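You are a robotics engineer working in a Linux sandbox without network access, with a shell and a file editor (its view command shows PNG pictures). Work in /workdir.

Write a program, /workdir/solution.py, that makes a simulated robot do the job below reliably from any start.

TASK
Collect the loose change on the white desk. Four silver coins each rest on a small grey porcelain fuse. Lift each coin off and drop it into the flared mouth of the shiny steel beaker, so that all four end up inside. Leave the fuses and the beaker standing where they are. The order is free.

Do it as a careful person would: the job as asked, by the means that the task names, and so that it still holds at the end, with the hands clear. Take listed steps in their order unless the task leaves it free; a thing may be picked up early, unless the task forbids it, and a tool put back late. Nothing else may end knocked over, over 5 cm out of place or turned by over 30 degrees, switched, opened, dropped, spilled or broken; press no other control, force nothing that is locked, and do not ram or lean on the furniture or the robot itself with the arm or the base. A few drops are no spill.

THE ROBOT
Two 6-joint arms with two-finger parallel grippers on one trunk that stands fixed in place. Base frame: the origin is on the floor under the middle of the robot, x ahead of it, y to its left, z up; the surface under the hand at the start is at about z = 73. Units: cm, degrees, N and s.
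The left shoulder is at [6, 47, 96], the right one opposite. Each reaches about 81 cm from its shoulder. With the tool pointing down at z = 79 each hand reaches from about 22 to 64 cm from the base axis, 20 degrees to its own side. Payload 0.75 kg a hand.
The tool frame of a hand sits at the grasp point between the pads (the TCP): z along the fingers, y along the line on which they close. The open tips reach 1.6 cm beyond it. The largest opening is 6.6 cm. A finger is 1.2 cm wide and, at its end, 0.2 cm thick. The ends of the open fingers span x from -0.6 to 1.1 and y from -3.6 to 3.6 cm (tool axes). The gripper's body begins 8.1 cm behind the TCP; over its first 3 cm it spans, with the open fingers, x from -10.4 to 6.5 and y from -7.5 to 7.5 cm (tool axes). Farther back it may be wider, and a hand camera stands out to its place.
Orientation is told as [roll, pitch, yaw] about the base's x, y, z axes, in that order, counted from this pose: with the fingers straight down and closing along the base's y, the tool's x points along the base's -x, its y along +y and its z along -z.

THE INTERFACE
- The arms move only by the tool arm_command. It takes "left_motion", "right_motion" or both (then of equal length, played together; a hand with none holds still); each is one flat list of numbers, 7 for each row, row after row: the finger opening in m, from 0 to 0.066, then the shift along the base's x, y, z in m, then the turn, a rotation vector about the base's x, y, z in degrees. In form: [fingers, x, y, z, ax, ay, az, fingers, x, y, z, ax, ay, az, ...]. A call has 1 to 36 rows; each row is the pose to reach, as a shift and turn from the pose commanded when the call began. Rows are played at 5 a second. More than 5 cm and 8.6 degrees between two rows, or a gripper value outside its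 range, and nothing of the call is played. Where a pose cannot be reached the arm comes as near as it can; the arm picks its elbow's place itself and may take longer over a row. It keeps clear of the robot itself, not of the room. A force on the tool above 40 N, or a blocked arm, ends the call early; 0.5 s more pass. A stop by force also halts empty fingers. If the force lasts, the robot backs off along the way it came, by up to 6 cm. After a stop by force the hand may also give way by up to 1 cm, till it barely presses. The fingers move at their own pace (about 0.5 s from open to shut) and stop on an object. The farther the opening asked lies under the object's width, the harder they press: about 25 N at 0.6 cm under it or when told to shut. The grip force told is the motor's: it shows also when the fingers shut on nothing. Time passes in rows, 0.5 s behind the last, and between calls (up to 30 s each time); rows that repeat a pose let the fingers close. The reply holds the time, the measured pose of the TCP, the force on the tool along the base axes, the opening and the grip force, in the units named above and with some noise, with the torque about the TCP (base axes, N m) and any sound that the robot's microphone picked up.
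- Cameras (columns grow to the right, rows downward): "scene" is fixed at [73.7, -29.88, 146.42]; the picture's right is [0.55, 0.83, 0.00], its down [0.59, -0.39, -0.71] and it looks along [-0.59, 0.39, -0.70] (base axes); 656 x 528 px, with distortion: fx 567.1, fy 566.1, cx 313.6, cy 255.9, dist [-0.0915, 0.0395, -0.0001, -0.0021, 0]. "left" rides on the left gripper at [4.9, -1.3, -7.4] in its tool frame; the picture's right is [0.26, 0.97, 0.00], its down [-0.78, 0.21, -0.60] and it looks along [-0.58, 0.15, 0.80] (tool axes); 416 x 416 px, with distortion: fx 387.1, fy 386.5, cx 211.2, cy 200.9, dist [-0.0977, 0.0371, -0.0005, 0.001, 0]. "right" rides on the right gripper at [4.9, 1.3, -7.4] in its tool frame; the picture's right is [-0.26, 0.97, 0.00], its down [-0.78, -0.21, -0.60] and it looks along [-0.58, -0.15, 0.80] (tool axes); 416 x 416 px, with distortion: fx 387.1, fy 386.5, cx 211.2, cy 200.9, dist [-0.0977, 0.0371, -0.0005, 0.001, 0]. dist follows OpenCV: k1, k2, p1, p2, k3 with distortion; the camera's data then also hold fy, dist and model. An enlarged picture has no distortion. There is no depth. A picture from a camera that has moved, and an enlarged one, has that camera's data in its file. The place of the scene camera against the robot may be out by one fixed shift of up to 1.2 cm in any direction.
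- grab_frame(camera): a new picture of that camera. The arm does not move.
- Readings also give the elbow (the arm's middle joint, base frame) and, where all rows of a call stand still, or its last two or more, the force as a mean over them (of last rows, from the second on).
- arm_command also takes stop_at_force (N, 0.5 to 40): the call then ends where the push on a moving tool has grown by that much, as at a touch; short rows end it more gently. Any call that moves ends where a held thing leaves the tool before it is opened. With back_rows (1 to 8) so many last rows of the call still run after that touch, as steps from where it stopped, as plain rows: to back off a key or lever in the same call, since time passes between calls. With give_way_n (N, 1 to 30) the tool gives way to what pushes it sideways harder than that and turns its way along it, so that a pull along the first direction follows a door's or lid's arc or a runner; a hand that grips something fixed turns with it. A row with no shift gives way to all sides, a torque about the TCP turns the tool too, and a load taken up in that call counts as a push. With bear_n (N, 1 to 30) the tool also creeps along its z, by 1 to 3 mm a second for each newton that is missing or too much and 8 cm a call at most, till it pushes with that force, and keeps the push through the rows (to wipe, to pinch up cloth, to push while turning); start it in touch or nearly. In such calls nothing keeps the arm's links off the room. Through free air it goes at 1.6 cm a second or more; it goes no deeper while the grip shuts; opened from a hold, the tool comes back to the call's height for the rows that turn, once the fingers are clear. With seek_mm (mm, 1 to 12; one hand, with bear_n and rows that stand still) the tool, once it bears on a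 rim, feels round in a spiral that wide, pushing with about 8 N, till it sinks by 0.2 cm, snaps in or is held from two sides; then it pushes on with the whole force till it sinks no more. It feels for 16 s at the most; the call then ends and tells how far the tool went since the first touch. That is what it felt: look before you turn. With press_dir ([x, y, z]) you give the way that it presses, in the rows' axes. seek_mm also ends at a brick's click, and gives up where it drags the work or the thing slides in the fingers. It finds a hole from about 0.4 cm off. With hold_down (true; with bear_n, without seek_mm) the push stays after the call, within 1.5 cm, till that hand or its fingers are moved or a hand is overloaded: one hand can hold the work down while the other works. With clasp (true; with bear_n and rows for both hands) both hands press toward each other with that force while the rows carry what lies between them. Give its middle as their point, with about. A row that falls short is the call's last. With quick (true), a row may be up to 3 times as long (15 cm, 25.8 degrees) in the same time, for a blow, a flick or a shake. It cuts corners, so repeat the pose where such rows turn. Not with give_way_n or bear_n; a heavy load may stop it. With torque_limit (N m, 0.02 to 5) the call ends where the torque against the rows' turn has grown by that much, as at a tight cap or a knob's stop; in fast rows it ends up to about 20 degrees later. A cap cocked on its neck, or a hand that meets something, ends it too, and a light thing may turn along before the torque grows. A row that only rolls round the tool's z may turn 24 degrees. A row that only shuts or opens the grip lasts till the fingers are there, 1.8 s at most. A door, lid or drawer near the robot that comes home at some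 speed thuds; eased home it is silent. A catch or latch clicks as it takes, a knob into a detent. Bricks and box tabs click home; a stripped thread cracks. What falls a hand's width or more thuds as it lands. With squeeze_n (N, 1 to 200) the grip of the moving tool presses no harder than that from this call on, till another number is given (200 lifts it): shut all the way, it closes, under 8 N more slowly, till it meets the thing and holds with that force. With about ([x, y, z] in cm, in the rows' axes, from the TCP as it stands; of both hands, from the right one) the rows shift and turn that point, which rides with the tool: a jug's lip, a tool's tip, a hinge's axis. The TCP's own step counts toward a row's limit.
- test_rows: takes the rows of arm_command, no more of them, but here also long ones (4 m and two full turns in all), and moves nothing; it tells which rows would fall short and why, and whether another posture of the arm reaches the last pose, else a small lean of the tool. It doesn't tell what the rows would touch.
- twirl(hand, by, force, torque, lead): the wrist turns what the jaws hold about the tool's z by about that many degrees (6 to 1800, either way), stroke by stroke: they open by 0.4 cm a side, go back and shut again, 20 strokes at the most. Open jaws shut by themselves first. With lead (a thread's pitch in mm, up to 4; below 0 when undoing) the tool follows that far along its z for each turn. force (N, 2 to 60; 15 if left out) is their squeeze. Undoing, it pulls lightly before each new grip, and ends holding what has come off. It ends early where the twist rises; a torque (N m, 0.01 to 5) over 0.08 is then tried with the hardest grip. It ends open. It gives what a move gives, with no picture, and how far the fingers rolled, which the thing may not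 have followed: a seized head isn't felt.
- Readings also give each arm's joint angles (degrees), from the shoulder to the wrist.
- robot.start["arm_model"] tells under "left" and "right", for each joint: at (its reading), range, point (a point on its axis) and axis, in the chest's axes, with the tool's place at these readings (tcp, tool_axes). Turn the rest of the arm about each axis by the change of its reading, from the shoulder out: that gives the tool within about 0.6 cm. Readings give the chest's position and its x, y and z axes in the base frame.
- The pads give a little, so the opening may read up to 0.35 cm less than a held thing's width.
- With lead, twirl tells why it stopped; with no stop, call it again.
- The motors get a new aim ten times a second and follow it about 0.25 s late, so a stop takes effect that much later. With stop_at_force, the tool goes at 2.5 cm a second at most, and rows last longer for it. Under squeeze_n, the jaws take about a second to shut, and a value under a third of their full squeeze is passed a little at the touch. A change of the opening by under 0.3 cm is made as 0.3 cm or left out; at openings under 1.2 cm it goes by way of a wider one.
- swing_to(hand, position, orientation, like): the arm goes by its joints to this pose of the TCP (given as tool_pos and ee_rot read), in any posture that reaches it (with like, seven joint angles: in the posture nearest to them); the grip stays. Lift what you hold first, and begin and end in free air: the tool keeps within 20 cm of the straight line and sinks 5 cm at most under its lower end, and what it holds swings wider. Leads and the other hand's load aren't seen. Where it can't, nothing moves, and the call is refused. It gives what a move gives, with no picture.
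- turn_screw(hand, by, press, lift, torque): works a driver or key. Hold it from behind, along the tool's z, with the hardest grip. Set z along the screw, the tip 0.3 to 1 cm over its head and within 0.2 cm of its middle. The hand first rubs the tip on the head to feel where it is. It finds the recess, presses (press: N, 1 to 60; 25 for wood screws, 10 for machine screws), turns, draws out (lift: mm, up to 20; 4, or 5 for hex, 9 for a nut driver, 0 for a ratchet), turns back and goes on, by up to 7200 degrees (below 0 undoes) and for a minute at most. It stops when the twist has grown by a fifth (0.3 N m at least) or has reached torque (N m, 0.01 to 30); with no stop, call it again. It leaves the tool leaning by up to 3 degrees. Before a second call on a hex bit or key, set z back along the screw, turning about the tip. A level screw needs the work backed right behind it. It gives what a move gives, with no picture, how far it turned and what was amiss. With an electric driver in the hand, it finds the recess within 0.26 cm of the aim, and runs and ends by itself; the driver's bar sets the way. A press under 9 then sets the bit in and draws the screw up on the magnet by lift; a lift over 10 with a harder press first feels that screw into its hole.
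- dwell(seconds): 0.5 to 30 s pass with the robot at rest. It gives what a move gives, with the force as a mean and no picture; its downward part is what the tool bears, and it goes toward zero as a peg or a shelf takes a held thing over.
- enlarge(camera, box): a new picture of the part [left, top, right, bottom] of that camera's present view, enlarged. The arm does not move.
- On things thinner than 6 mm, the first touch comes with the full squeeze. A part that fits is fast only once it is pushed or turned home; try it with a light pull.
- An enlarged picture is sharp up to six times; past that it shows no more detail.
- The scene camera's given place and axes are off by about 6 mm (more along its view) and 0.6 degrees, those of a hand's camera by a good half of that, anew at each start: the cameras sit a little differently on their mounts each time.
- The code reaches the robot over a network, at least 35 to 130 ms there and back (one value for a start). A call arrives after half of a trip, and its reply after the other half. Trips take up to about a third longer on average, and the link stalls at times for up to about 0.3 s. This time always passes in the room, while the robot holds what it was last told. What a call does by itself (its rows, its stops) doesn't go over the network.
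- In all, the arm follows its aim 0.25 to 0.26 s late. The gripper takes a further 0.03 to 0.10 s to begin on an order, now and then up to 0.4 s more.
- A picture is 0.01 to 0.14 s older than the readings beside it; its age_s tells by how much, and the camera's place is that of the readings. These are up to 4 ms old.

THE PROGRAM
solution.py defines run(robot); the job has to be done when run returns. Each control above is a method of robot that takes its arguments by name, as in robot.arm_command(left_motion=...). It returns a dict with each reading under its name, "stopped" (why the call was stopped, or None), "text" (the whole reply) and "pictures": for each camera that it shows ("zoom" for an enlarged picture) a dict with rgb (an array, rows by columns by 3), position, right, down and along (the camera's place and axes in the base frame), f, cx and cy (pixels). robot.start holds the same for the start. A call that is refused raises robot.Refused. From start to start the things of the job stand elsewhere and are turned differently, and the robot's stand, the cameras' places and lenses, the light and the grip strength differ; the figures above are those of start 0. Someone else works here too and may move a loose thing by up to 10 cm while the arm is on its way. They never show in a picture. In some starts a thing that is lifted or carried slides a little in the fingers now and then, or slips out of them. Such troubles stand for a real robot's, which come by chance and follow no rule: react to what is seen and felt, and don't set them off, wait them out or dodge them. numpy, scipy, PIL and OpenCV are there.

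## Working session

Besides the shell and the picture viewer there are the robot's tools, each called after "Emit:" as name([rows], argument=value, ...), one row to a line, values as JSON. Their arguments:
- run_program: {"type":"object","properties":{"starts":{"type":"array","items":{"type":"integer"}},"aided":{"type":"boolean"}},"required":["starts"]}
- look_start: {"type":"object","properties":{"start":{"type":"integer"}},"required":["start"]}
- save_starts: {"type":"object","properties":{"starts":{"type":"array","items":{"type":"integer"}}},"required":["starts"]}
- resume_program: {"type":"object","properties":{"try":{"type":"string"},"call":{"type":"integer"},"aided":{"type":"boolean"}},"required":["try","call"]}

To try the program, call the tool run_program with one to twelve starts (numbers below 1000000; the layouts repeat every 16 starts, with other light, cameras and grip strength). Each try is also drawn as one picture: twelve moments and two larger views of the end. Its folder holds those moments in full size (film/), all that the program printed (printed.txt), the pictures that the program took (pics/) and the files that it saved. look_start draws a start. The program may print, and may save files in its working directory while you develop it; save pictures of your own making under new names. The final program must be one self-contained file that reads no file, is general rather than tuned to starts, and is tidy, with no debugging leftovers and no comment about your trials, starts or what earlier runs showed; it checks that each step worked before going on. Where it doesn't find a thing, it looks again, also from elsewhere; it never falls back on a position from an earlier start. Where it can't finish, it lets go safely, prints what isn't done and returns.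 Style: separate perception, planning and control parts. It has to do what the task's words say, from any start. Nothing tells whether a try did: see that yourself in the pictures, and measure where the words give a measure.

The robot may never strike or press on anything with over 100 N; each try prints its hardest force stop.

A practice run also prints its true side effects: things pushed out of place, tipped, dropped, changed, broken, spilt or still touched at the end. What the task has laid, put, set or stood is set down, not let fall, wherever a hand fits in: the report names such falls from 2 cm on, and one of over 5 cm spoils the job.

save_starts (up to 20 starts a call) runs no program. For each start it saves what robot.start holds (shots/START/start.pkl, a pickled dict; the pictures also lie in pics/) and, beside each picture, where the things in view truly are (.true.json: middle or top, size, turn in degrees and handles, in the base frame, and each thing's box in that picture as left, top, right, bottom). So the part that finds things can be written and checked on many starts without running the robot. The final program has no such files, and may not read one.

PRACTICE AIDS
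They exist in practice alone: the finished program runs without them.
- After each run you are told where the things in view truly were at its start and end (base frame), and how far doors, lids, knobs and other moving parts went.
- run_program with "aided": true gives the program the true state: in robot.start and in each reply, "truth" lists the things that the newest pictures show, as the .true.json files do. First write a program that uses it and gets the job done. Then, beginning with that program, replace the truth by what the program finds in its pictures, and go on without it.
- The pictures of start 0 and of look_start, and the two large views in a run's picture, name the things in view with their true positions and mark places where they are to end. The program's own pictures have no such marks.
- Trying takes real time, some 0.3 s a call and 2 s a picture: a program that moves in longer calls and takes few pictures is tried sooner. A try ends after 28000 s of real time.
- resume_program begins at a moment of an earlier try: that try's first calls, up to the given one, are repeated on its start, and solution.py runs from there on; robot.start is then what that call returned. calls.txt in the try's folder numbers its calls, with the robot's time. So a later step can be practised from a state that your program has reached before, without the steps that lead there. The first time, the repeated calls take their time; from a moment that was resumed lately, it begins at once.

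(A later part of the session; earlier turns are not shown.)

```bash
cd /workdir && ls src dev && wc -l src/*.py && cat src/0_head.py src/1_perception.py
```

```text
dev:
a.png
b.png
build.sh
collect.py
cover.py
ctl.py
edit.py
fault.py
fing.py
geo.py
hand0.png
hand1.png
hook.py
logs.py
mont.py
mounts.pkl
o1.txt
o2.txt
ring.py
scene0.png
scene1.png
scene2.png
scene3.png
sheet.py
show.py
slide.py
src_v1
src_v2
src_v3
t2.py
t3.py
t4.py
t5.py
t6.py
t7.py
t8.py
t9.py
tperc.py
tw.py

src:
0_head.py
1_perception.py
2_planning.py
3_control.py
4_job.py
   99 src/0_head.py
  412 src/1_perception.py
  201 src/2_planning.py
  164 src/3_control.py
  271 src/4_job.py
 1147 total
"""Lift four coins off their fuses and drop them into the steel beaker.

The scene camera gives first guesses. Each coin is then measured against the fingertips with
the hand's own camera, pinched by its edge, and let go just over the beaker's mouth.
Lengths are in cm and places in the base frame, unless said otherwise.
"""
from collections import namedtuple
from itertools import product

import cv2
import numpy as np
from scipy.ndimage import gaussian_filter1d, maximum_filter
from scipy.optimize import least_squares
from scipy.spatial.transform import Rotation

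# The things of the job.
COIN_COUNT = 4
COIN_WIDTH = 3.1
COIN_THICKNESS = 0.2
COIN_RING = 1.28            # radius of the ring engraved in a coin's face
FUSE_HEIGHT = 4.3
FUSE_RADIUS = 1.1
BEAKER_HEIGHT = 11.0
BEAKER_RADIUS = 3.85
DESK_Z = 73.0
RIM_Z = DESK_Z + BEAKER_HEIGHT
COIN_HEIGHTS = (DESK_Z - 0.8, DESK_Z + FUSE_HEIGHT + 1.2)
WORK_AREA = np.array([[18.0, -45.0], [68.0, 45.0]])
SHARED_AREA = np.array([[18.0, -30.0], [60.0, 30.0]])   # the part that lies between the arms

# The hand, in its tool frame. A finger's y counts outward from its pad.
WIDE_OPEN = 6.6
TIP_Z = 1.6
TIP_NEAR = np.array([0.89, 0.0, TIP_Z])     # corners of a finger's end; near is the camera's side
TIP_FAR = np.array([-0.11, -0.01, TIP_Z])
TIP_OUTER = np.array([0.87, 0.19, TIP_Z])
FAR_EDGE = np.array([-0.358, 0.098, -1.0])  # how its edges run on from there
OUTER_EDGE = np.array([0.205, 0.425, -1.0])
BODY = np.array([[-10.4, -7.5, -8.1], [6.5, 7.5, -8.1]])    # corners of the faces that look down
CAMERA = np.array([[3.5, -3.0, -7.2], [6.5, 3.0, -7.2]])

UP = np.array([0.0, 0.0, 1.0])
POINTING_DOWN = np.diag([-1.0, 1.0, -1.0])


# ---------------------------------------------------------------------------------- geometry

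def unit(vectors):
    return vectors / np.linalg.norm(vectors, axis=-1, keepdims=True)


def turn(vector):
    """The rotation matrix of a rotation vector in radians."""
    return Rotation.from_rotvec(vector).as_matrix()


def turn_between(first, second):
    """The rotation vector that takes one set of axes to another."""
    return Rotation.from_matrix(second @ first.T).as_rotvec()


def squared_up(axes):
    left, _, right = np.linalg.svd(np.asarray(axes, float))
    return left @ right


def degrees_between(first, second):
    return np.degrees(np.arccos(np.clip(unit(first) @ unit(second), -1, 1)))


def apart(first, second):
    """The distance between two places, seen from above."""
    return float(np.hypot(first[0] - second[0], first[1] - second[1]))


def at_height(place, z):
    return np.array([place[0], place[1], z])


def spokes(normal, count):
    """Evenly spread unit vectors at right angles to a normal."""
    first = unit(np.cross([0.0, 1.0, 0.0], normal))
    angles = np.arange(count) * 2 * np.pi / count
    return np.outer(np.cos(angles), first) + np.outer(np.sin(angles), np.cross(normal, first))


def on_finger(points, side, gap):
    """Points of a finger (side -1 or 1) in the tool frame, at an opening."""
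    return (points + [0.0, gap / 2, 0.0]) * [1.0, side, 1.0]


def finger_hull(side, gap, length):
    """The corners of a wedge that holds the last part of a finger."""
    ends = np.array([TIP_NEAR, TIP_FAR, TIP_OUTER])
    far, outer = TIP_FAR + length * FAR_EDGE, TIP_OUTER + length * OUTER_EDGE
    roots = np.array([far, outer, [far[0], outer[1], far[2]], [outer[0], far[1], far[2]]])
    return on_finger(np.vstack([ends, roots]), side, gap)


# -------------------------------------------------------------------------------- perception

Coin = namedtuple("Coin", "place normal quality ringed")    # place: the middle of its upper face
Circle = namedtuple("Circle", "place radius quality")
Mount = namedtuple("Mount", "place axes")                   # a camera in its hand's tool frame


def camera_axes(picture):
    return squared_up(np.column_stack([picture["right"], picture["down"], picture["along"]]))


def project(picture, points):
    """The pixels of points given in a camera's own frame."""
    flat = points[..., :2] / np.maximum(points[..., 2:], 0.05)
    k1, k2, p1, p2 = picture.get("dist", np.zeros(5))[:4]
    square = np.minimum((flat ** 2).sum(axis=-1, keepdims=True), 2.0)
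    mixed = np.clip(flat[..., :1] * flat[..., 1:], -1, 1)
    bent = (flat * (1 + k1 * square + k2 * square ** 2) + 2 * mixed * [p1, p2]
            + (square + 2 * np.minimum(flat ** 2, 2.0)) * [p2, p1])
    return bent * [picture["f"], picture.get("fy", picture["f"])] + [picture["cx"], picture["cy"]]


def read_pixels(image, pixels, interpolation=cv2.INTER_CUBIC, border=cv2.BORDER_REPLICATE):
    pixels = np.clip(pixels, -9999, 9999).astype(np.float32)
    return cv2.remap(image, pixels, None, interpolation, borderMode=border)


class View:
    """A picture with its camera's pose, and which of its pixels show the desk's things."""

    def __init__(self, picture, place=None, axes=None):
        self.picture = picture
        self.place = np.asarray(picture["position"], float) if place is None else place
        self.axes = camera_axes(picture) if axes is None else axes
        self.shade = np.log(picture["rgb"].mean(axis=2) + 10).astype(np.float32)
        self.clear = np.pad(np.ones(np.subtract(self.shade.shape, 4), np.uint8), 2)

    def pixels(self, points):
        return project(self.picture, (points - self.place) @ self.axes)

    def hide(self, corners):
        """Leave out what lies behind a convex body."""
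        outline = cv2.convexHull(np.clip(self.pixels(corners), -9999, 9999).astype(np.int32))
        cv2.fillConvexPoly(self.clear, outline, 0)
        cv2.polylines(self.clear, [outline], True, 0, 7)

    def sample(self, points):
        """The log brightness at a grid of points, and whether each is seen."""
        pixels = self.pixels(points)
        seen = read_pixels(self.clear, pixels, cv2.INTER_NEAREST, cv2.BORDER_CONSTANT)
        return read_pixels(self.shade, pixels), seen > 0

    def plan(self, z, area, step):
        """The seen part of an area at height z as from above: points, brightness, seen."""
        if self.place[2] < z + 3:
            return None
        coarse = level_grid(area, 1.0, z)
        inside = coarse[self.sample(coarse)[1]][:, :2]
        if len(inside) < 4:
            return None
        low, high = inside.min(axis=0) - 3, inside.max(axis=0) + 3
        points = level_grid([np.maximum(low, area[0]), np.minimum(high, area[1])], step, z)
        return (points, *self.sample(points))


def level_grid(area, step, z):
    x, y = np.meshgrid(*(np.arange(low, high, step) for low, high in zip(*area)))
    return np.dstack([x, y, np.full_like(x, z)])


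def square_around(place, reach):
    return np.array([np.asarray(place[:2]) - reach, np.asarray(place[:2]) + reach])


def circle_votes(lines, seen, radius, least_seen):
    """How well the lines of a plan follow a circle round each pixel.

    Lines are complex numbers with twice the angle of their normal, so clutter cancels out.
    """
    reach = int(radius) + 4
    y, x = np.mgrid[-reach:reach + 1, -reach:reach + 1]
    band = np.exp(-0.5 * (np.hypot(x, y) - radius) ** 2)
    band /= band.sum()
    pattern = band * np.exp(2j * np.arctan2(y, x))

    def correlate(image, kernel):
        return cv2.filter2D(image.astype(np.float32), -1, kernel.astype(np.float32),
                            borderType=cv2.BORDER_CONSTANT)

    votes = correlate(lines.real * seen, pattern.real) + correlate(lines.imag * seen, pattern.imag)
    return votes / np.maximum(correlate(seen, band), least_seen)


def best_peaks(votes, spacing, least, count):
    rows, columns = np.nonzero((votes == maximum_filter(votes, spacing)) & (votes > least))
    order = np.argsort(-votes[rows, columns])[:count]
    return list(zip(rows[order], columns[order]))


def slope(image, dx, dy):
    return cv2.Sobel(image, cv2.CV_32F, dx, dy, ksize=3) / (8 if dx + dy == 1 else 4)


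def radial_profiles(view, centre, normal, radii, count=64):
    """The brightness along spokes round a centre: spokes, profiles, and where they are seen."""
    ways = spokes(normal, 4 * count)
    shade, seen = view.sample(centre + ways[:, None] * radii[:, None])
    return ways[::4], gaussian_filter1d(shade, 1.5, axis=0, mode="wrap")[::4], seen[::4]


def groove_depths(profiles, step):
    """How much darker than both its sides each place of some radial profiles is."""
    smooth = gaussian_filter1d(profiles, 0.025 / step, axis=1, mode="nearest")
    side = int(round(0.09 / step))
    padded = np.pad(smooth, ((0, 0), (side, side)), mode="edge")
    depth = np.minimum(padded[:, 2 * side:], padded[:, :-2 * side]) - smooth
    bend = gaussian_filter1d(profiles, 0.04 / step, axis=1, order=2, mode="nearest")
    return np.where((bend == maximum_filter(bend, (1, side))) & (depth > 0.004), depth, 0.0)


def trace_ring(view, centre, smallest, largest):
    """Points on a thin dark oval round about a centre, picked by random sampling."""
    step = 0.015
    radii = np.arange(0.8 * smallest - 0.1, 1.15 * largest + 0.1, step)
    ways, profiles, seen = radial_profiles(view, centre, UP, radii)
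    depths = groove_depths(profiles, step) * seen
    deepest = np.argsort(-depths, axis=1)[:, :3]
    found = np.where(np.take_along_axis(depths, deepest, 1) > 0, radii[deepest], 99.0)
    x, y = ways[:, 0], ways[:, 1]
    terms = np.column_stack([np.ones(len(ways)), x, y, x * x - y * y, 2 * x * y])
    chance, tries, sector = np.random.default_rng(0), 1200, len(ways) // 6
    picks = chance.integers(len(ways), size=(tries, 1)) + sector * np.arange(5)
    picks = (picks + chance.integers(sector // 2, size=(tries, 5))) % len(ways)
    ranks = chance.choice(3, size=(tries, 5), p=[0.65, 0.25, 0.1])
    ovals = np.linalg.solve(terms[picks], found[picks, ranks][..., None])[..., 0]
    ovals = ovals[(ovals[:, 0] > smallest) & (ovals[:, 0] < largest)
                  & (np.hypot(ovals[:, 3], ovals[:, 4]) < 0.2)]
    if not len(ovals):
        return None
    misses = np.abs((ovals @ terms.T)[..., None] - found).min(axis=2)
    best = np.clip(1 - (misses / 0.05) ** 2, 0, 1).sum(axis=1).argmax()
    hits = misses[best] < 0.05
    if hits.sum() < 0.4 * len(ways):
        return None
    return (centre + ways * (terms @ ovals[best])[:, None])[hits], ovals[best, 0]


def fit_ring(view, points, centre, normal, expected):
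    """The centre and normal of a coin's ring that the camera sees through these points."""
    rays, across = points - view.place, spokes(normal, 4)[:2]

    def misses(guess):
        middle, facing = guess[:3] - view.place, unit(normal + guess[3:] @ across)
        met = rays * (middle @ facing / (rays @ facing))[:, None]
        return np.append(np.linalg.norm(met - middle, axis=1) - COIN_RING,
                         0.03 * (facing - expected))

    fit = least_squares(misses, np.append(centre, [0, 0]), loss="cauchy", f_scale=0.015)
    return fit.x[:3], unit(normal + fit.x[3:] @ across), np.abs(fit.fun[:-3])


def measure_coin(view, centre, smallest, largest):
    """The coin whose ring shows round a centre with a radius in the given range, or None."""
    traced = trace_ring(view, centre, smallest, largest)
    if traced is None:
        return None
    points, radius = traced
    centre = view.place + (centre - view.place) * COIN_RING / radius
    centre, normal, _ = fit_ring(view, points, centre, UP, UP)
    step = 0.005
    radii = COIN_RING + np.arange(-0.25, 0.25, step)
    near = np.abs(radii - COIN_RING) < 0.08
    for _ in range(2):
        ways, profiles, seen = radial_profiles(view, centre, normal, radii)
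        seen = seen[:, near].all(axis=1)
        depths = (groove_depths(profiles, step) * near)
        marked = seen & (depths.max(axis=1) > 0)
        if marked.sum() < 0.4 * len(ways):
            return None
        points = (centre + ways * radii[depths.argmax(axis=1)][:, None])[marked]
        centre, normal, misses = fit_ring(view, points, centre, normal, UP)
    return Coin(centre, normal, (misses < 0.03).sum() / max(seen.sum(), 0.7 * len(ways)), True)


def apparent_radii(view, radius, lowest, highest, slack):
    """The least and greatest radius of a circle between two heights, in a plan halfway up."""
    above = view.place[2] - (lowest + highest) / 2
    return (radius * (1 - slack) * above / (view.place[2] - lowest),
            radius * (1 + slack) * above / (view.place[2] - highest))


def find_ringed_coins(view, area, lowest, highest, least):
    """The coins whose engraved rings show with a least quality in an area, between two heights."""
    step = 0.06
    plan = view.plan((lowest + highest) / 2, area, step)
    if plan is None:
        return []
    points, shade, seen = plan
    smooth = cv2.GaussianBlur(shade, (0, 0), 0.8)
    xx, yy, xy = slope(smooth, 2, 0), slope(smooth, 0, 2), slope(smooth, 1, 1)
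    grooves = (xx - yy + 2j * xy) * (xx + yy > 0)
    grooves /= np.abs(grooves) + 0.008
    smallest, largest = apparent_radii(view, COIN_RING, lowest, highest, 0.06)
    votes = np.max([circle_votes(grooves, seen, radius / step, 0.7)
                    for radius in np.arange(smallest, largest + step, step)], axis=0)
    coins = (measure_coin(view, points[peak], smallest, largest)
             for peak in best_peaks(votes, 15, 0.07, 8))
    return [coin for coin in coins if coin and coin.quality > least
            and degrees_between(coin.normal, UP) < 35 and lowest - 1 < coin.place[2] < highest + 1]


def measure_outline(view, centre, radius, least_seen, walled):
    """Fit a level circle to the edges near a guess; its quality is the share that matches.

    A walled thing shows a second edge on the camera's side, so that side is left out of the fit.
    """
    guessed, offsets = radius, np.arange(-0.2, 0.2, 0.008)
    for slack in (0.13, 0.09, 0.065):
        radii = radius + guessed * offsets
        ways, profiles, seen = radial_profiles(view, centre, UP, radii)
        seen = seen[:, np.abs(offsets) < slack + 0.025].all(axis=1)
        if walled:
            seen &= ways @ unit(at_height(view.place - centre, 0.0)) < 0.4
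        edges = np.abs(gaussian_filter1d(profiles, 2.5, axis=1, order=1, mode="nearest"))
        edges *= (edges == maximum_filter(edges, (1, 5))) & (np.abs(offsets) < slack)
        marked = seen & (edges.max(axis=1) > 0.005)
        if marked.sum() < 12:
            return None
        rim = (centre + ways * radii[edges.argmax(axis=1)][:, None])[marked, :2]
        fit = least_squares(
            lambda guess: np.append(np.linalg.norm(rim - guess[:2], axis=1) - guess[2],
                                    guess[2] - guessed),
            np.append(centre[:2], radius), loss="cauchy", f_scale=0.03 * guessed)
        centre, radius = at_height(fit.x, centre[2]), fit.x[2]
    matching = (np.abs(fit.fun[:-1]) < 0.047 * guessed).sum()
    return Circle(centre, radius, matching / max(seen.sum(), least_seen * len(ways)))


def find_outlines(view, area, z, smallest, largest, least_seen, walled=False):
    """Round outlines in an area of the plan at height z, with radii in about the given range."""
    step = (smallest + largest) / 72
    plan = view.plan(z, area + [[-1.3 * largest], [1.3 * largest]], step)
    if plan is None:
        return []
    points, shade, seen = plan
    smooth = cv2.GaussianBlur(shade, (0, 0), 1.2)
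    edges = (slope(smooth, 1, 0) + 1j * slope(smooth, 0, 1)) ** 2
    edges /= np.abs(edges) + 0.013 ** 2
    seen = cv2.erode(seen.astype(np.uint8), np.ones((5, 5), np.uint8))
    radii = np.linspace(smallest, largest, int((largest - smallest) / step / 1.5) + 2)
    votes = np.array([circle_votes(edges, seen, radius / step, least_seen) for radius in radii])
    votes *= ((points[..., :2] >= area[0]) & (points[..., :2] <= area[1])).all(axis=2)
    circles = []
    for row, column in best_peaks(votes.max(axis=0), 21, 0.3, 4):
        by_size = votes[:, row, column]
        centre, radius = points[row, column], radii[by_size.argmax()]
        fit = measure_outline(view, centre, radius, least_seen, walled)
        if fit and 0.93 * smallest < fit.radius < 1.07 * largest:
            circles.append(fit._replace(quality=fit.quality * by_size.max()))
    return circles


def find_plain_coins(view, area, lowest, highest, least):
    """The coins whose outlines show with a least quality in an area, between two heights.

    An outline tells the distance but roughly, so a coin that may lie on the desk is put there.
    """
    coins = []
    radii = apparent_radii(view, COIN_WIDTH / 2, lowest, highest, 0.04)
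    for circle in find_outlines(view, area, (lowest + highest) / 2, *radii, 0.6, walled=True):
        ray = (circle.place - view.place) * COIN_WIDTH / 2 / circle.radius
        to_desk = (DESK_Z + COIN_THICKNESS - view.place[2]) / ray[2]
        place = view.place + ray * (to_desk if abs(to_desk - 1) < 0.09 else 1.0)
        if circle.quality > least and lowest - 1 < place[2] < highest + 1:
            coins.append(Coin(place, UP, circle.quality, False))
    return coins


def distinct(eye, coins):
    """The best sighting of each coin that was found more than once from a place."""
    kept = []
    for coin in sorted(coins, key=lambda coin: (coin.ringed, coin.quality), reverse=True):
        off_line = (np.cross(unit(coin.place - eye), other.place - eye) for other in kept)
        if all(np.linalg.norm(off) > COIN_WIDTH / 2 for off in off_line):
            kept.append(coin)
    return kept


def find_coins(view, area, least_outline):
    """The coins in an area. A coin's back is blank, so a plain outline counts as well."""
    return distinct(view.place, find_ringed_coins(view, area, *COIN_HEIGHTS, 0.82)
                    + find_plain_coins(view, area, *COIN_HEIGHTS, least_outline))


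def follow_coin(view, coin, reach):
    """A coin that was seen before, where it shows now within a reach; or None."""
    finder, least = (find_ringed_coins, 0.6) if coin.ringed else (find_plain_coins, 0.45)
    z = coin.place[2]
    coins = finder(view, square_around(coin.place, reach + 2), z - reach, z + reach, least)
    return nearest([seen for seen in coins if apart(seen.place, coin.place) < reach + 0.5], coin)


def nearest(coins, coin):
    return min(coins, key=lambda other: apart(other.place, coin.place), default=None)


def clearest_mouth(view, area, least_seen):
    circles = find_outlines(view, area, RIM_Z, BEAKER_RADIUS - 0.3, BEAKER_RADIUS + 0.3, least_seen)
    return max(circles, key=lambda circle: circle.quality, default=None)


def find_mouth(view, area):
    """The middle of the beaker's mouth, if most of its rim shows in an area."""
    mouth = clearest_mouth(view, area, 0.65)
    return mouth.place if mouth and mouth.quality > 0.55 else None


def confirm_mouth(view, expected):
    """The middle of the beaker's mouth near where it is expected, though it be partly hidden."""
    mouth = clearest_mouth(view, square_around(expected, 5.0), 0.3)
    if mouth and mouth.quality > (0.35 if apart(mouth.place, expected) < 1.5 else 0.55):
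        return mouth.place
    return None


def finger_outline(picture, mount, gap):
    """Pixels on the outline of the fingers' ends, and the outward normals there."""
    edges = [(TIP_NEAR, TIP_FAR - TIP_NEAR, np.linspace(0.15, 0.85, 10), 1),
             (TIP_FAR, FAR_EDGE, np.linspace(0.25, 2.5, 10), 1),
             (TIP_OUTER, OUTER_EDGE, np.linspace(0.2, 2.0, 10), -1)]
    points, ahead = [], []
    for side in (-1, 1):
        for corner, way, lengths, sense in edges:
            points.append(on_finger(corner + np.outer(lengths, way), side, gap))
            onward = lengths - 0.01 * sense * side
            ahead.append(on_finger(corner + np.outer(onward, way), side, gap))
    pixels, further = (project(picture, (np.vstack(p) - mount.place) @ mount.axes)
                       for p in (points, ahead))
    return pixels, unit(further - pixels)[:, ::-1] * [1, -1]


def search_mount(shots, given):
    """Shift a camera's given mount until the dark fingers roughly match their outline."""
    shifts = np.mgrid[-48:49:2, -48:49:2].reshape(2, -1).T
    greys = [cv2.GaussianBlur(picture["rgb"].mean(axis=2).astype(np.float32), (0, 0), 1.5)
             for picture, _ in shots]
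    best = (-np.inf, given)
    for forward in np.arange(-2.0, 2.01, 0.1):
        mount = Mount(given.place + forward * given.axes[:, 2], given.axes)
        contrast = 0
        for (picture, gap), grey in zip(shots, greys):
            pixels, normals = finger_outline(picture, mount, gap)
            outer, inner = (read_pixels(grey, pixels + away * normals + shifts[:, None],
                                        cv2.INTER_LINEAR) for away in (3, -3))
            contrast = contrast + np.clip(outer - inner, -25, 25).mean(axis=1)
        if contrast.max() > best[0]:
            depth = (TIP_NEAR - mount.place) @ mount.axes[:, 2]
            aside = mount.axes[:, :2] @ shifts[contrast.argmax()] * depth / picture["f"]
            best = (contrast.max(), Mount(mount.place - aside, mount.axes))
    return best[1]


def fit_mount(shots, given):
    """Where a hand's camera truly sits, from (picture, opening) pairs of the empty hand.

    Returns None unless every edge of both fingertips was found.
    """
    def mounted(change):
        return Mount(change[:3], turn(change[3:]) @ given.axes)

    greys = [cv2.GaussianBlur(picture["rgb"].mean(axis=2).astype(np.float32), (0, 0), 0.7)
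             for picture, _ in shots]
    change = np.append(search_mount(shots, given).place, np.zeros(3))
    for reach in (7, 4, 2.5):
        offsets, targets = np.arange(-reach, reach + 0.1, 0.125), []
        for (picture, gap), grey in zip(shots, greys):
            pixels, normals = finger_outline(picture, mounted(change), gap)
            across = read_pixels(grey, pixels[:, None] + normals[:, None] * offsets[:, None])
            rise = gaussian_filter1d(across, 5, axis=1, order=1, mode="nearest") / 0.125
            edge = pixels + normals * offsets[rise.argmax(axis=1)][:, None]
            targets.append((edge, normals, rise.max(axis=1) > 4))

        def misses(change):
            outline = [((finger_outline(picture, mounted(change), gap)[0] - edge) * normals)
                       .sum(axis=1) * found
                       for (picture, gap), (edge, normals, found) in zip(shots, targets)]
            return np.concatenate(outline + [change[3:] / np.radians(0.5)])

        fit = least_squares(misses, change, loss="cauchy", f_scale=0.5, x_scale="jac")
        change = fit.x
    matched = np.array([found for _, _, found in targets]).ravel() & (np.abs(fit.fun[:-3]) < 0.8)
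    per_edge = matched.reshape(len(shots), 6, -1).sum(axis=(0, 2))
    return mounted(change) if per_edge.min() >= 5 else None


def zoom_boxes(view, area, zoom=3.0):
    """Overlapping parts of a picture that together show an area of the desk."""
    grid = level_grid(area, 2.0, DESK_Z + FUSE_HEIGHT / 2)
    pixels = view.pixels(grid)[view.sample(grid)[1]]
    if not len(pixels):
        return []
    whole = np.array(view.shade.shape[::-1])
    size, overlap = whole / zoom, 0.055 * whole[0]
    low = np.clip(pixels.min(axis=0) - overlap / 2, 0, whole - size)
    high = np.clip(pixels.max(axis=0) + overlap / 2 - size, low, whole - size)
    counts = np.ceil((high - low) / (size - overlap)).astype(int) + 1
    corners = [np.array([x, y]) for y in np.linspace(low[1], high[1], counts[1])
               for x in np.linspace(low[0], high[0], counts[0])]
    return [[int(v) for v in (*corner, *(corner + size))] for corner in corners
            if (np.abs(pixels - corner - size / 2) < (size - overlap) / 2).all(axis=1).any()]
```

```bash
cd /workdir && cat src/2_planning.py src/3_control.py
```

```text
# ---------------------------------------------------------------------------------- planning

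PINCH = np.array([0.25, 0.0, 0.6])      # where a coin is held, in the tool frame
APPROACH_GAP = 5.0
RELEASE_GAP = 4.2
DROP_Z = RIM_Z + 2.0
TRAVEL_Z = RIM_Z + TIP_Z + 3.0
SIGHTING_Z = TRAVEL_Z + 1.5
SURVEY_Z = RIM_Z + 14.0
HOVER = 0.7                             # of the fingertips over what a fallen coin lies on
WRIST_REACH = 57.5

Obstacle = namedtuple("Obstacle", "top radius")     # an upright cylinder

# A way to take a coin. point: the coin's middle in the tool frame; peek: from the pinching place
# to where the coin is measured before; blind: whether something hides the coin from then on.
Pinch = namedtuple("Pinch", "axes swing point peek blind cost")


class Chain:
    """The kinematics of one arm; joint angles in radians."""

    def __init__(self, start, hand):
        model = start["arm_model"][hand]
        chest, origin = np.array(start["chest axes"]).T, np.array(start["chest position"])
        self.moving = [i for i, axis in enumerate(model["axis"]) if np.any(axis)]
        self.home = np.radians(model["at"])[self.moving]
        self.limits = np.radians(model["range"])[self.moving]
        self.points = np.array(model["point"])[self.moving] @ chest.T + origin
        self.axles = unit(np.array(model["axis"])[self.moving] @ chest.T)
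        self.tcp = chest @ model["tcp"] + origin
        self.tool = squared_up(chest @ np.array(model["tool_axes"]).T)
        self.shoulder = self.points[1]
        self.hand_length = np.linalg.norm(self.tcp - self.points[4])

    def pose(self, joints):
        """The tool's place and axes, and the Jacobian."""
        rotation, shift, axles, points = np.eye(3), np.zeros(3), [], []
        steps = turn(self.axles * (joints - self.home)[:, None])
        for axle, point, step in zip(self.axles, self.points, steps):
            axles.append(rotation @ axle)
            points.append(rotation @ point + shift)
            shift, rotation = shift + rotation @ (point - step @ point), rotation @ step
        place = rotation @ self.tcp + shift
        jacobian = np.hstack([np.cross(axles, place - np.array(points)), axles]).T
        return place, rotation @ self.tool, jacobian

    def solve(self, place, axes, joints):
        """The joint angles for a pose, found from the given ones; None if there are none."""
        for _ in range(40):
            now, facing, jacobian = self.pose(joints)
            error = np.append(place - now, turn_between(facing, axes))
            if np.abs(error).max() < 1e-4:
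                inside = (joints > self.limits[:, 0]) & (joints < self.limits[:, 1])
                return joints if inside.all() else None
            step = np.linalg.lstsq(jacobian, error, rcond=1e-5)[0]
            joints = joints + step / max(1.0, np.abs(step).max() / 0.3)
        return None

    def stretch(self, place, axes):
        """How far the wrist is from the shoulder at a pose."""
        return np.linalg.norm(place - self.hand_length * axes[:, 2] - self.shoulder)

    def reaches(self, place, axes):
        return (self.stretch(place, axes) < WRIST_REACH
                and self.solve(place, axes, self.home) is not None)

    def bearing(self, place):
        """The yaw at which the hand faces straight away from the shoulder."""
        return np.degrees(np.arctan2(place[1] - self.shoulder[1], place[0] - self.shoulder[0]))


def attitude(yaw, lean=0.0):
    """The axes of a tool that points down, its fingers leaning ahead, in degrees."""
    return turn(np.radians([0, 0, yaw])) @ turn(np.radians([0, -lean, 0])) @ POINTING_DOWN


def hand_points():
    """Points all over the fingers, open and nearly shut, and the underside of the gripper."""
    fingers = [finger_hull(side, gap, length) for side in (-1, 1)
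               for gap in (COIN_WIDTH + 0.6, APPROACH_GAP) for length in np.arange(1, 9.1)]
    faces = [level_grid(face[:, :2] + [[0.0], [0.5]], 1.0, face[0, 2]).reshape(-1, 3)
             for face in (BODY, CAMERA)]
    return np.vstack(fingers + faces)


def clearance(points, obstacles):
    """How far some points stay from all obstacles as they come straight down."""
    return min((np.maximum(np.linalg.norm(points[:, :2] - top[:2], axis=1) - radius,
                           points[:, 2] - top[2]).min() for top, radius in obstacles), default=99.0)


def sight_clearance(eye, target, obstacles):
    return clearance(np.linspace(eye, target, 20), obstacles)


def middle_of(coin):
    return coin.place - COIN_THICKNESS / 2 * coin.normal


def on_fuse(coin):
    return coin.place[2] > DESK_Z + 0.6 * FUSE_HEIGHT


def pinch_point(coin, lean):
    """A coin with a free edge is taken well between the pads, any other with their lowest part."""
    if on_fuse(coin):
        return PINCH
    corner, inward = (TIP_NEAR, 1.0) if lean >= 0 else (TIP_FAR, -1.0)
    along = np.clip(3.5 / max(abs(lean), 1.0), 0.1, 0.5)
    return corner + attitude(0.0, lean).T @ [inward * along, 0.0, COIN_THICKNESS / 2]


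def pinch_place(coin, pinch):
    return middle_of(coin) - pinch.axes @ pinch.point


def plan_peek(hand, eye, axes, target, obstacles):
    """A shift up and aside that lets a hand see a target which is hidden from its eye, or None."""
    back = unit(at_height(axes[:, 0], 0.0))
    for aside in (3.0, -3.0, 5.0, -5.0):
        shift = (FUSE_HEIGHT + 1.2) * UP + aside * axes[:, 1] + 2.0 * back
        if min(sight_clearance(eye + shift, target, obstacles),
               clearance(hand + shift, obstacles)) > 0.8:
            return shift
    return None


def plan_pinch(chain, mount, coin, obstacles, swerve):
    """The best way to pinch a coin by its edge from above, or None.

    The hand is best turned by swerve degrees from facing away from its shoulder.
    """
    points, middle, options = hand_points(), middle_of(coin), []
    for lean, swing in product(range(-25, 41, 5), range(-140, 141, 10)):
        axes, point = attitude(chain.bearing(middle) + swing, lean), pinch_point(coin, lean)
        hand, eye = middle + (points - point) @ axes.T, middle + axes @ (mount.place - point)
        room = clearance(hand, obstacles)
        if room < 0.4:
            continue
        blind = sight_clearance(eye, middle, obstacles) < 0.5
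        peek = plan_peek(hand, eye, axes, middle, obstacles) if blind else 3.0 * UP
        if peek is not None:
            askew = max(0.0, abs(axes[:, 1] @ coin.normal) - 0.08)
            cost = (abs(swing - swerve) / 30 + max(lean, -1.5 * lean) / 4 + 6 * blind
                    + 8 * max(0.0, 1.6 - room) + 30 * askew)
            options.append(Pinch(axes, swing, point, peek, blind, cost))
    for pinch in sorted(options, key=lambda option: option.cost):
        place = pinch_place(coin, pinch)
        stops = (place, at_height(place, TRAVEL_Z), at_height(place + pinch.peek, TRAVEL_Z))
        if all(chain.reaches(stop, pinch.axes) for stop in stops):
            return pinch._replace(cost=pinch.cost + chain.stretch(place, pinch.axes) / 5)
    return None


def plan_sink(coin, tries):
    """How far the fingertips aim below what a fallen coin lies on; only the desk is pressed."""
    return (0.3 if coin.place[2] < DESK_Z + 0.8 else 0.0) + 0.1 * tries


def plan_drop(chain, mouth):
    """The most upright pose that holds a coin just over the beaker's mouth, or None."""
    for lean in range(0, 56, 2):
        axes = attitude(chain.bearing(mouth), lean)
        place = at_height(mouth, DROP_Z) - axes @ PINCH
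        if chain.reaches(place, axes) and chain.reaches(at_height(place, TRAVEL_Z), axes):
            return place, axes
    return None


def plan_look(chain, mount, target, z, swerve=0.0, obstacles=()):
    """A pose at height z from which the hand's camera sees a target, or None.

    A leaning hand looks past its fingertips, as they would hide most of what it sees edgewise.
    """
    options = []
    for lean, swing in product(range(0, 46, 5), range(-120, 121, 20)):
        axes = attitude(chain.bearing(target) + swing, lean)
        sighted = PINCH + [0.055 * lean, 0.0, 0.0]
        ray, offset = axes @ (sighted - mount.place), axes @ sighted
        place = target - offset - ray * (target[2] - z - offset[2]) / ray[2]
        sight = sight_clearance(place + axes @ mount.place, target, obstacles)
        cost = abs(swing - swerve) / 30 + lean / 8 + 5 * max(0.0, 1.5 - sight)
        options.append((cost, place, axes))
    options.sort(key=lambda option: option[0])
    return next(((place, axes) for _, place, axes in options if chain.reaches(place, axes)), None)


def survey_targets(chain, z):
    """Places at height z that a hand looks at to search its side of the desk."""
    side = np.sign(chain.shoulder[1])
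    return [np.array([x, side * y, z])
            for x, y in ((42, 28), (38, 14), (36, 0), (50, 4), (52, 20), (28, 14), (40, -14))]


def plan_rest(chain):
    """A pose off to the arm's own side."""
    place = chain.shoulder * [1, 0.92, 1] + [25.0, 0.0, 6.0]
    return place, attitude(chain.bearing(place))


# ----------------------------------------------------------------------------------- control

JOINT_PLAY = np.radians([0.2, 1.05, 0.5, 0.1, 0.12, 0.2])   # each way, before friction yields
WRIST = slice(3, 5)                                         # the joints that tilt the hand
SQUEEZE = 15.0      # N
STILL = (np.zeros(3), np.zeros(3))


class Setback(Exception):
    """A step did not work; the job goes on by looking anew."""


class Arm:
    """Moves one arm, and takes pictures with its camera."""

    def __init__(self, robot, hand):
        self.robot, self.hand = robot, hand
        self.chain = Chain(robot.start, hand)
        self.tilt = np.zeros(2)         # by how much the wrist's joints are off their readings
        self.tilt_known = False
        self.lag = np.zeros(6)          # the middle of each joint's play, against its command
        self._read(robot.start)
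        self.commanded = (self.place, self.axes)
        self.opening = WIDE_OPEN
        self.held_at = PINCH
        picture = robot.start["pictures"][hand]
        self.given_mount = Mount(self.axes.T @ (picture["position"] - self.place),
                                 self.axes.T @ camera_axes(picture))
        self.mount, self.mount_known = self.given_mount, False
        self.finger_shots = [(picture, self.gap)]

    @property
    def axes(self):
        return self._righting(self.joints) @ self.read_axes

    def _righting(self, joints):
        """The rotation from the tool's axes as read to its true ones."""
        return turn(self.chain.pose(joints)[2][3:, WRIST] @ self.tilt)

    def _read(self, reply):
        name = self.hand + "_"
        self.place = np.array(reply[name + "tool_pos"], float)
        rotation = Rotation.from_euler("xyz", reply[name + "ee_rot"], degrees=True)
        self.read_axes = rotation.as_matrix() @ POINTING_DOWN
        self.gap = reply[name + "finger_gap"]
        rough = np.radians(reply[name + "joint angles"])[self.chain.moving]
        fine = self.chain.solve(self.place, self.read_axes, rough)
        self.joints = rough if fine is None else fine

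    def _play(self, rows, **options):
        """Play rows of (shift in cm, turn in degrees) at the present opening."""
        motion = [float(value) for shift, turned in rows
                  for value in (self.opening / 100, *(shift / 100), *turned)]
        try:
            reply = self.robot.arm_command(**{self.hand + "_motion": motion}, **options)
        except self.robot.Refused as refusal:
            raise Setback(f"the {self.hand} arm refused a move: {refusal}") from refusal
        self._read(reply)
        if reply["stopped"]:
            self.commanded = (self.place, self.read_axes)
            raise Setback(f"the {self.hand} arm stopped: {reply['stopped']}")

    def _drive(self, joints, speed):
        """Go straight to the pose of some joint angles, aiming past each joint's play."""
        before = self.joints
        ways = np.sign(joints - before) * (np.abs(joints - before) > np.radians(0.1))
        aim = joints + self.lag + ways * JOINT_PLAY
        place, axes, _ = self.chain.pose(aim)
        shift, turned = place - self.commanded[0], np.degrees(turn_between(self.commanded[1], axes))
        count = max(2, 7.5 * np.linalg.norm(shift) / speed, np.linalg.norm(turned) / 5.5)
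        time = np.linspace(0, 1, min(int(np.ceil(count)), 35) + 1)[1:]
        shares = np.append(time * time * (3 - 2 * time), 1.0)
        self._play([(shift * share, turned * share) for share in shares])
        self.commanded = (place, axes)
        moved, behind = self.joints - before, aim - self.joints
        self.lag = np.where(np.abs(moved) > np.radians(0.15), behind - np.sign(moved) * JOINT_PLAY,
                            np.clip(self.lag, behind - JOINT_PLAY, behind + JOINT_PLAY))

    def move(self, place, axes, opening=None, speed=15.0):
        """Go straight to a pose, at up to a speed in cm/s."""
        joints = self.chain.solve(place, axes, self.chain.home)
        if joints is not None:
            joints = self.chain.solve(place, self._righting(joints).T @ axes, joints)
        if joints is None:
            raise Setback(f"the {self.hand} arm cannot reach {np.round(place)}")
        if opening is not None:
            self.opening = opening
        halfway = self.chain.pose((self.joints + joints) / 2)[1]
        if np.linalg.norm(turn_between(self.read_axes, halfway)) > np.radians(75):
            self.move((self.place + place) / 2, halfway, speed=speed)
        self._drive(joints, speed)

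    def nudge(self, shift):
        """Shift the fingertips sideways by a few mm with the wrist, which has the least play."""
        joints = self.joints.copy()
        joints[WRIST] += np.linalg.solve(self.chain.pose(joints)[2][:2, WRIST], shift[:2])
        self._drive(joints, 5.0)

    def rise(self):
        """Go straight up until the fingers are above the beaker's rim."""
        if self.place[2] < TRAVEL_Z - 1.0:
            self.move(at_height(self.place, TRAVEL_Z), self.axes)

    def travel(self, pose, opening=None):
        """Go to a planned pose above everything on the desk."""
        if pose is None:
            raise Setback(f"the {self.hand} arm has no pose for its next step")
        self.rise()
        self.move(*pose, opening, 15.0 if self.holds_coin() else 22.0)

    def rest(self):
        pose = plan_rest(self.chain)
        if np.linalg.norm(pose[0] - self.place) > 3:
            self.travel(pose, None if self.holds_coin() else WIDE_OPEN)

    def grip(self, point):
        """Shut the fingers on a coin whose middle is at a point of the tool frame."""
        self.opening, self.held_at = 0.0, point
        self._play([STILL] * 6, squeeze_n=SQUEEZE)

    def release(self, opening):
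        self.opening = opening
        for _ in range(3):
            self._play([STILL] * 3)
            if self.gap > opening - 0.4:
                return
        raise Setback(f"the {self.hand} fingers do not open")

    def holds_coin(self):
        return self.opening == 0 and COIN_WIDTH - 0.6 < self.gap < COIN_WIDTH + 0.2

    def view(self, picture):
        """A picture of this hand's camera, with the corrected pose and without the hand."""
        view = View(picture, self.place + self.axes @ self.mount.place, self.axes @ self.mount.axes)
        for side in (-1, 1):
            view.hide(self.place + finger_hull(side, self.gap, 6.5) @ self.axes.T)
        if self.holds_coin():
            edge = self.held_at + (COIN_WIDTH / 2 + 0.2) * spokes(UP, 12)
            view.hide(self.place + edge @ self.axes.T)
        return view

    def look(self):
        picture = self.robot.grab_frame(camera=self.hand)["pictures"][self.hand]
        if not self.mount_known and self.opening > COIN_WIDTH:
            self.finger_shots = self.finger_shots[-2:] + [(picture, self.gap)]
            mount = fit_mount(self.finger_shots, self.given_mount)
            if mount:
                self.mount, self.mount_known = mount, len(self.finger_shots) == 3
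        return self.view(picture)

    def level_by(self, coin):
        """Correct the tool's axes by a coin that lies level, and return the coin as then seen."""
        if not (coin.ringed and coin.quality > 0.85
                and degrees_between(coin.normal, UP) < (3.0 if self.tilt_known else 10.0)):
            return coin
        before = self.axes
        axles = self.chain.pose(self.joints)[2][3:5, WRIST]
        change = np.linalg.solve(axles, np.cross(coin.normal, UP)[:2])
        self.tilt, self.tilt_known = self.tilt + change * (0.6 if self.tilt_known else 1.0), True
        righting = self.axes @ before.T
        return coin._replace(place=self.place + righting @ (coin.place - self.place),
                             normal=righting @ coin.normal)
```

```bash
cd /workdir && cat src/4_job.py; cat dev/build.sh
```

```text
# --------------------------------------------------------------------------------------- job

SWERVES = (0, 45, -45, 90, -90)     # each new try at a coin comes from another side
MOST_SETBACKS = 16


class Job:
    """Takes the coins to the beaker one by one, and looks anew whenever a step fails."""

    def __init__(self, robot):
        self.robot = robot
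        self.arms = [Arm(robot, hand) for hand in ("right", "left")]
        self.mouth = None
        self.leads = []         # coins that were sighted and are still to be taken
        self.tried = []         # where a coin was tried for in vain
        self.fuses = []         # the tops of the fuses whose coins were taken
        self.origin = None      # the pose in which the held coin was taken
        self.delivered = 0

    # Searching

    def scene_view(self):
        return View(self.robot.grab_frame(camera="scene")["pictures"]["scene"])

    def make_way(self, arm=None):
        for other in self.arms:
            if other is not arm:
                other.rest()

    def survey(self, arm, targets):
        """Views by an arm's camera, from high over each of some places."""
        self.make_way(arm)
        for target in targets:
            pose = plan_look(arm.chain, arm.mount, target, SURVEY_Z)
            if pose:
                arm.travel(pose)
                yield arm.look()

    def coin_views(self):
        """Views of the desk and their cameras; the hands help to look while coins are missing."""
        self.make_way()
        yield "scene", self.scene_view()
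        for arm in self.arms if self.delivered < COIN_COUNT else []:
            for view in self.survey(arm, survey_targets(arm.chain, DESK_Z)):
                yield arm.hand, view

    def tries_at(self, coin):
        return sum(apart(coin.place, place) < 2.5 for place in self.tried)

    def outside_beaker(self, coin):
        return self.mouth is None or apart(coin.place, self.mouth) > BEAKER_RADIUS

    def search_coins(self):
        """The coins outside the beaker, as the first view that shows any has them."""
        for camera, view in self.coin_views():
            coins = []
            for box in zoom_boxes(view, WORK_AREA, 3.0 if camera == "scene" else 1.8):
                zoom = self.robot.enlarge(camera=camera, box=box)["pictures"]["zoom"]
                coins += find_coins(View(zoom), WORK_AREA, 0.6)
            coins = [coin for coin in distinct(view.place, coins)
                     if self.outside_beaker(coin) and self.tries_at(coin) < len(SWERVES)]
            if coins:
                return sorted(coins, key=lambda coin: coin.place[1])
        return []

    def beaker_guesses(self, arm):
        """Where the beaker may stand, by the quickest ways of finding out first."""
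        targets = survey_targets(arm.chain, RIM_Z)
        if self.mouth is not None:
            yield self.mouth
            targets = sorted(targets + [self.mouth], key=lambda target: apart(target, self.mouth))
        yield find_mouth(self.scene_view(), SHARED_AREA)
        for view in self.survey(arm, targets):
            yield find_mouth(view, SHARED_AREA)
        self.make_way()
        yield find_mouth(self.scene_view(), SHARED_AREA)

    def sight_beaker(self, arm):
        """Measure the beaker's mouth wherever it stands by now, from close by if within reach."""
        self.make_way(arm)
        for guess in self.beaker_guesses(arm):
            if guess is None:
                continue
            for z in (SIGHTING_Z, SIGHTING_Z + 4.0):
                pose = plan_look(arm.chain, arm.mount, guess, z)
                mouth = guess
                if pose:
                    arm.travel(pose)
                    mouth = confirm_mouth(arm.look(), guess)
                if mouth is not None:
                    self.mouth = mouth
                    return
        raise Setback("the beaker is nowhere to be seen")

    def watch_beaker(self):
        """Take note if the scene camera shows the beaker in a new place."""
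        area = SHARED_AREA if self.mouth is None else square_around(self.mouth, 13.0)
        mouth = find_mouth(self.scene_view(), area)
        if mouth is not None and (self.mouth is None or apart(mouth, self.mouth) > 2.5):
            self.mouth = mouth

    def sight_coin(self, arm, lead):
        """Measure the coin of a lead with a hand's camera, and take note of new ones beside it."""
        coins = find_coins(arm.look(), square_around(lead.place, 6.0), 0.5)
        coins = list(filter(self.outside_beaker, coins))
        coin = nearest(coins, lead)
        if coin is None:
            raise Setback(f"no coin shows near {np.round(lead.place)}")
        self.leads += [other for other in coins
                       if other is not coin and other.ringed and not self.tries_at(other)
                       and all(apart(other.place, known.place) > 3 for known in self.leads)]
        return coin

    @staticmethod
    def track_coin(arm, coin, reach):
        seen = follow_coin(arm.look(), coin, reach)
        if seen is None:
            raise Setback(f"the coin at {np.round(coin.place)} no longer shows there")
        return seen

    # Taking a coin

    def obstacles_round(self, coin):
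        """The beaker and the fuses, but for the one that is plainly seen to bear this coin."""
        stands = ([Obstacle(top, FUSE_RADIUS) for top in self.fuses]
                  + [Obstacle(lead.place, COIN_WIDTH / 2) for lead in self.leads if on_fuse(lead)])
        if coin.ringed and on_fuse(coin):
            stands = [stand for stand in stands if apart(stand.top, coin.place) > COIN_WIDTH / 2]
        return stands + [Obstacle(self.mouth, BEAKER_RADIUS + 0.2)]

    def pinch_for(self, arm, coin, swerve):
        return plan_pinch(arm.chain, arm.mount, coin, self.obstacles_round(coin), swerve)

    def choose_arm(self, coin, swerve):
        """The arm that takes a coin most easily and also reaches the beaker, and its pinch."""
        options = [(arm, self.pinch_for(arm, coin, swerve)) for arm in self.arms
                   if plan_drop(arm.chain, self.mouth)]
        options = [(arm, pinch) for arm, pinch in options if pinch]
        if not options:
            raise Setback(f"no arm can take the coin at {np.round(coin.place)} to the beaker")
        return min(options, key=lambda option: option[1].cost)

    def approach(self, lead, swerve):
        """Bring open fingers close over a coin; gives the arm, the coin as seen and the pinch."""
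        arm, pinch = self.choose_arm(lead, swerve)
        self.make_way(arm)
        arm.travel(plan_look(arm.chain, arm.mount, lead.place, TRAVEL_Z, pinch.swing,
                             self.obstacles_round(lead)), WIDE_OPEN)
        coin = arm.level_by(self.sight_coin(arm, lead))
        self.watch_beaker()
        pinch = self.pinch_for(arm, coin, swerve)
        if pinch is None:
            raise Setback(f"no room to pinch the coin at {np.round(coin.place)}")
        place = pinch_place(coin, pinch) + pinch.peek
        arm.move(at_height(place, TRAVEL_Z), pinch.axes, APPROACH_GAP)
        arm.move(place, pinch.axes, speed=10.0)
        coin = arm.level_by(self.track_coin(arm, coin, 1.2))
        if arm.mount is arm.given_mount:
            raise Setback(f"the {arm.hand} fingertips do not show clearly")
        return arm, coin, pinch

    def settle(self, arm, coin, pinch, height):
        """Bring the fingers to a height over their place at a coin; gives the coin as last seen."""
        arm.move(pinch_place(coin, pinch) + height * UP, pinch.axes, speed=5.0)
        for tolerance in (0.1, 0.1, 0.1, 0.15, 0.2, 0.25):
            if not pinch.blind:
                coin = self.track_coin(arm, coin, 0.6)
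            miss = middle_of(coin) + height * UP - arm.place - arm.axes @ pinch.point
            if abs(miss[2]) > 0.4 or np.linalg.norm(miss[:2]) > 0.8:
                arm.move(arm.place + miss, arm.axes, speed=4.0)
            elif np.linalg.norm(miss[:2]) > tolerance:
                arm.nudge(miss)
            else:
                return coin
        raise Setback("the fingers do not settle round the coin")

    def pick(self, lead):
        tries = self.tries_at(lead)
        self.tried.append(lead.place)
        arm, coin, pinch = self.approach(lead, SWERVES[tries % len(SWERVES)])
        if pinch.blind:
            self.settle(arm, coin, pinch, pinch.peek[2])
        coin = self.settle(arm, coin, pinch, 0.0 if on_fuse(coin) else HOVER)
        if not on_fuse(coin):
            arm.move(pinch_place(coin, pinch) - plan_sink(coin, tries) * UP, pinch.axes, speed=3.0)
        self.origin = (arm.place, arm.axes)
        arm.grip(pinch.point)
        if not arm.holds_coin():
            arm.release(APPROACH_GAP)
            raise Setback("the fingers did not close on the coin")
        if on_fuse(coin):
            self.fuses.append(coin.place)
        arm.move(arm.place + 1.5 * UP, arm.axes, speed=4.0)
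        arm.rise()
        if not arm.holds_coin():
            raise Setback("the coin slipped out as it was lifted")

    # Letting it go

    def deliver(self, arm):
        self.sight_beaker(arm)
        pose = plan_drop(arm.chain, self.mouth)
        if pose is None:
            self.put_back(arm)
            raise Setback(f"the beaker is out of the {arm.hand} arm's reach")
        arm.move(at_height(pose[0], TRAVEL_Z), pose[1], speed=10.0)
        arm.move(*pose, speed=6.0)
        mouth = confirm_mouth(arm.look(), self.mouth)
        if mouth is None or apart(mouth, arm.place + arm.axes @ arm.held_at) > 1.3:
            raise Setback("the beaker is not right under the coin")
        if not arm.holds_coin():
            raise Setback("the coin slipped out on its way")
        arm.release(RELEASE_GAP)
        self.delivered += 1

    def put_back(self, arm):
        """Set a held coin down where it was taken."""
        place, axes = self.origin
        arm.travel((at_height(place, TRAVEL_Z), axes))
        arm.move(place + 2.0 * UP, axes, speed=8.0)
        arm.move(place, axes, speed=3.0)
        arm.release(APPROACH_GAP)

    # The whole

    def carrier(self):
        return next((arm for arm in self.arms if arm.holds_coin()), None)

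    def step(self):
        """Do the next thing; False once no coin is left to be found."""
        if self.carrier():
            self.deliver(self.carrier())
        elif not self.leads:
            self.leads = self.search_coins()
            return bool(self.leads)
        elif self.mouth is None:
            self.watch_beaker()
            right, left = self.arms
            self.sight_beaker(left if self.mouth is not None and self.mouth[1] > 0 else right)
        else:
            self.pick(self.leads.pop(0))
        return True

    def clear_hands(self):
        for _ in range(3):
            try:
                if self.carrier():
                    self.put_back(self.carrier())
                self.make_way()
                return
            except Setback as setback:
                print(f"While clearing the hands, {setback}.")

    def run(self):
        setbacks, working = 0, True
        while working and setbacks < MOST_SETBACKS:
            try:
                working = self.step()
            except Setback as setback:
                setbacks += 1
                print(f"Trying anew: {setback}.")
        self.clear_hands()
        if self.delivered >= COIN_COUNT:
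            print("Done: the coins are in the beaker.")
        else:
            print(f"Not done: only {self.delivered} of the {COIN_COUNT} coins are known to be "
                  "in the beaker.")


def run(robot):
    Job(robot).run()
cd /workdir; cat src/*.py > solution.py; for f in "$@"; do cat dev/$f.py >> solution.py; done; python3 -c "import ast;ast.parse(open('solution.py').read())"
```

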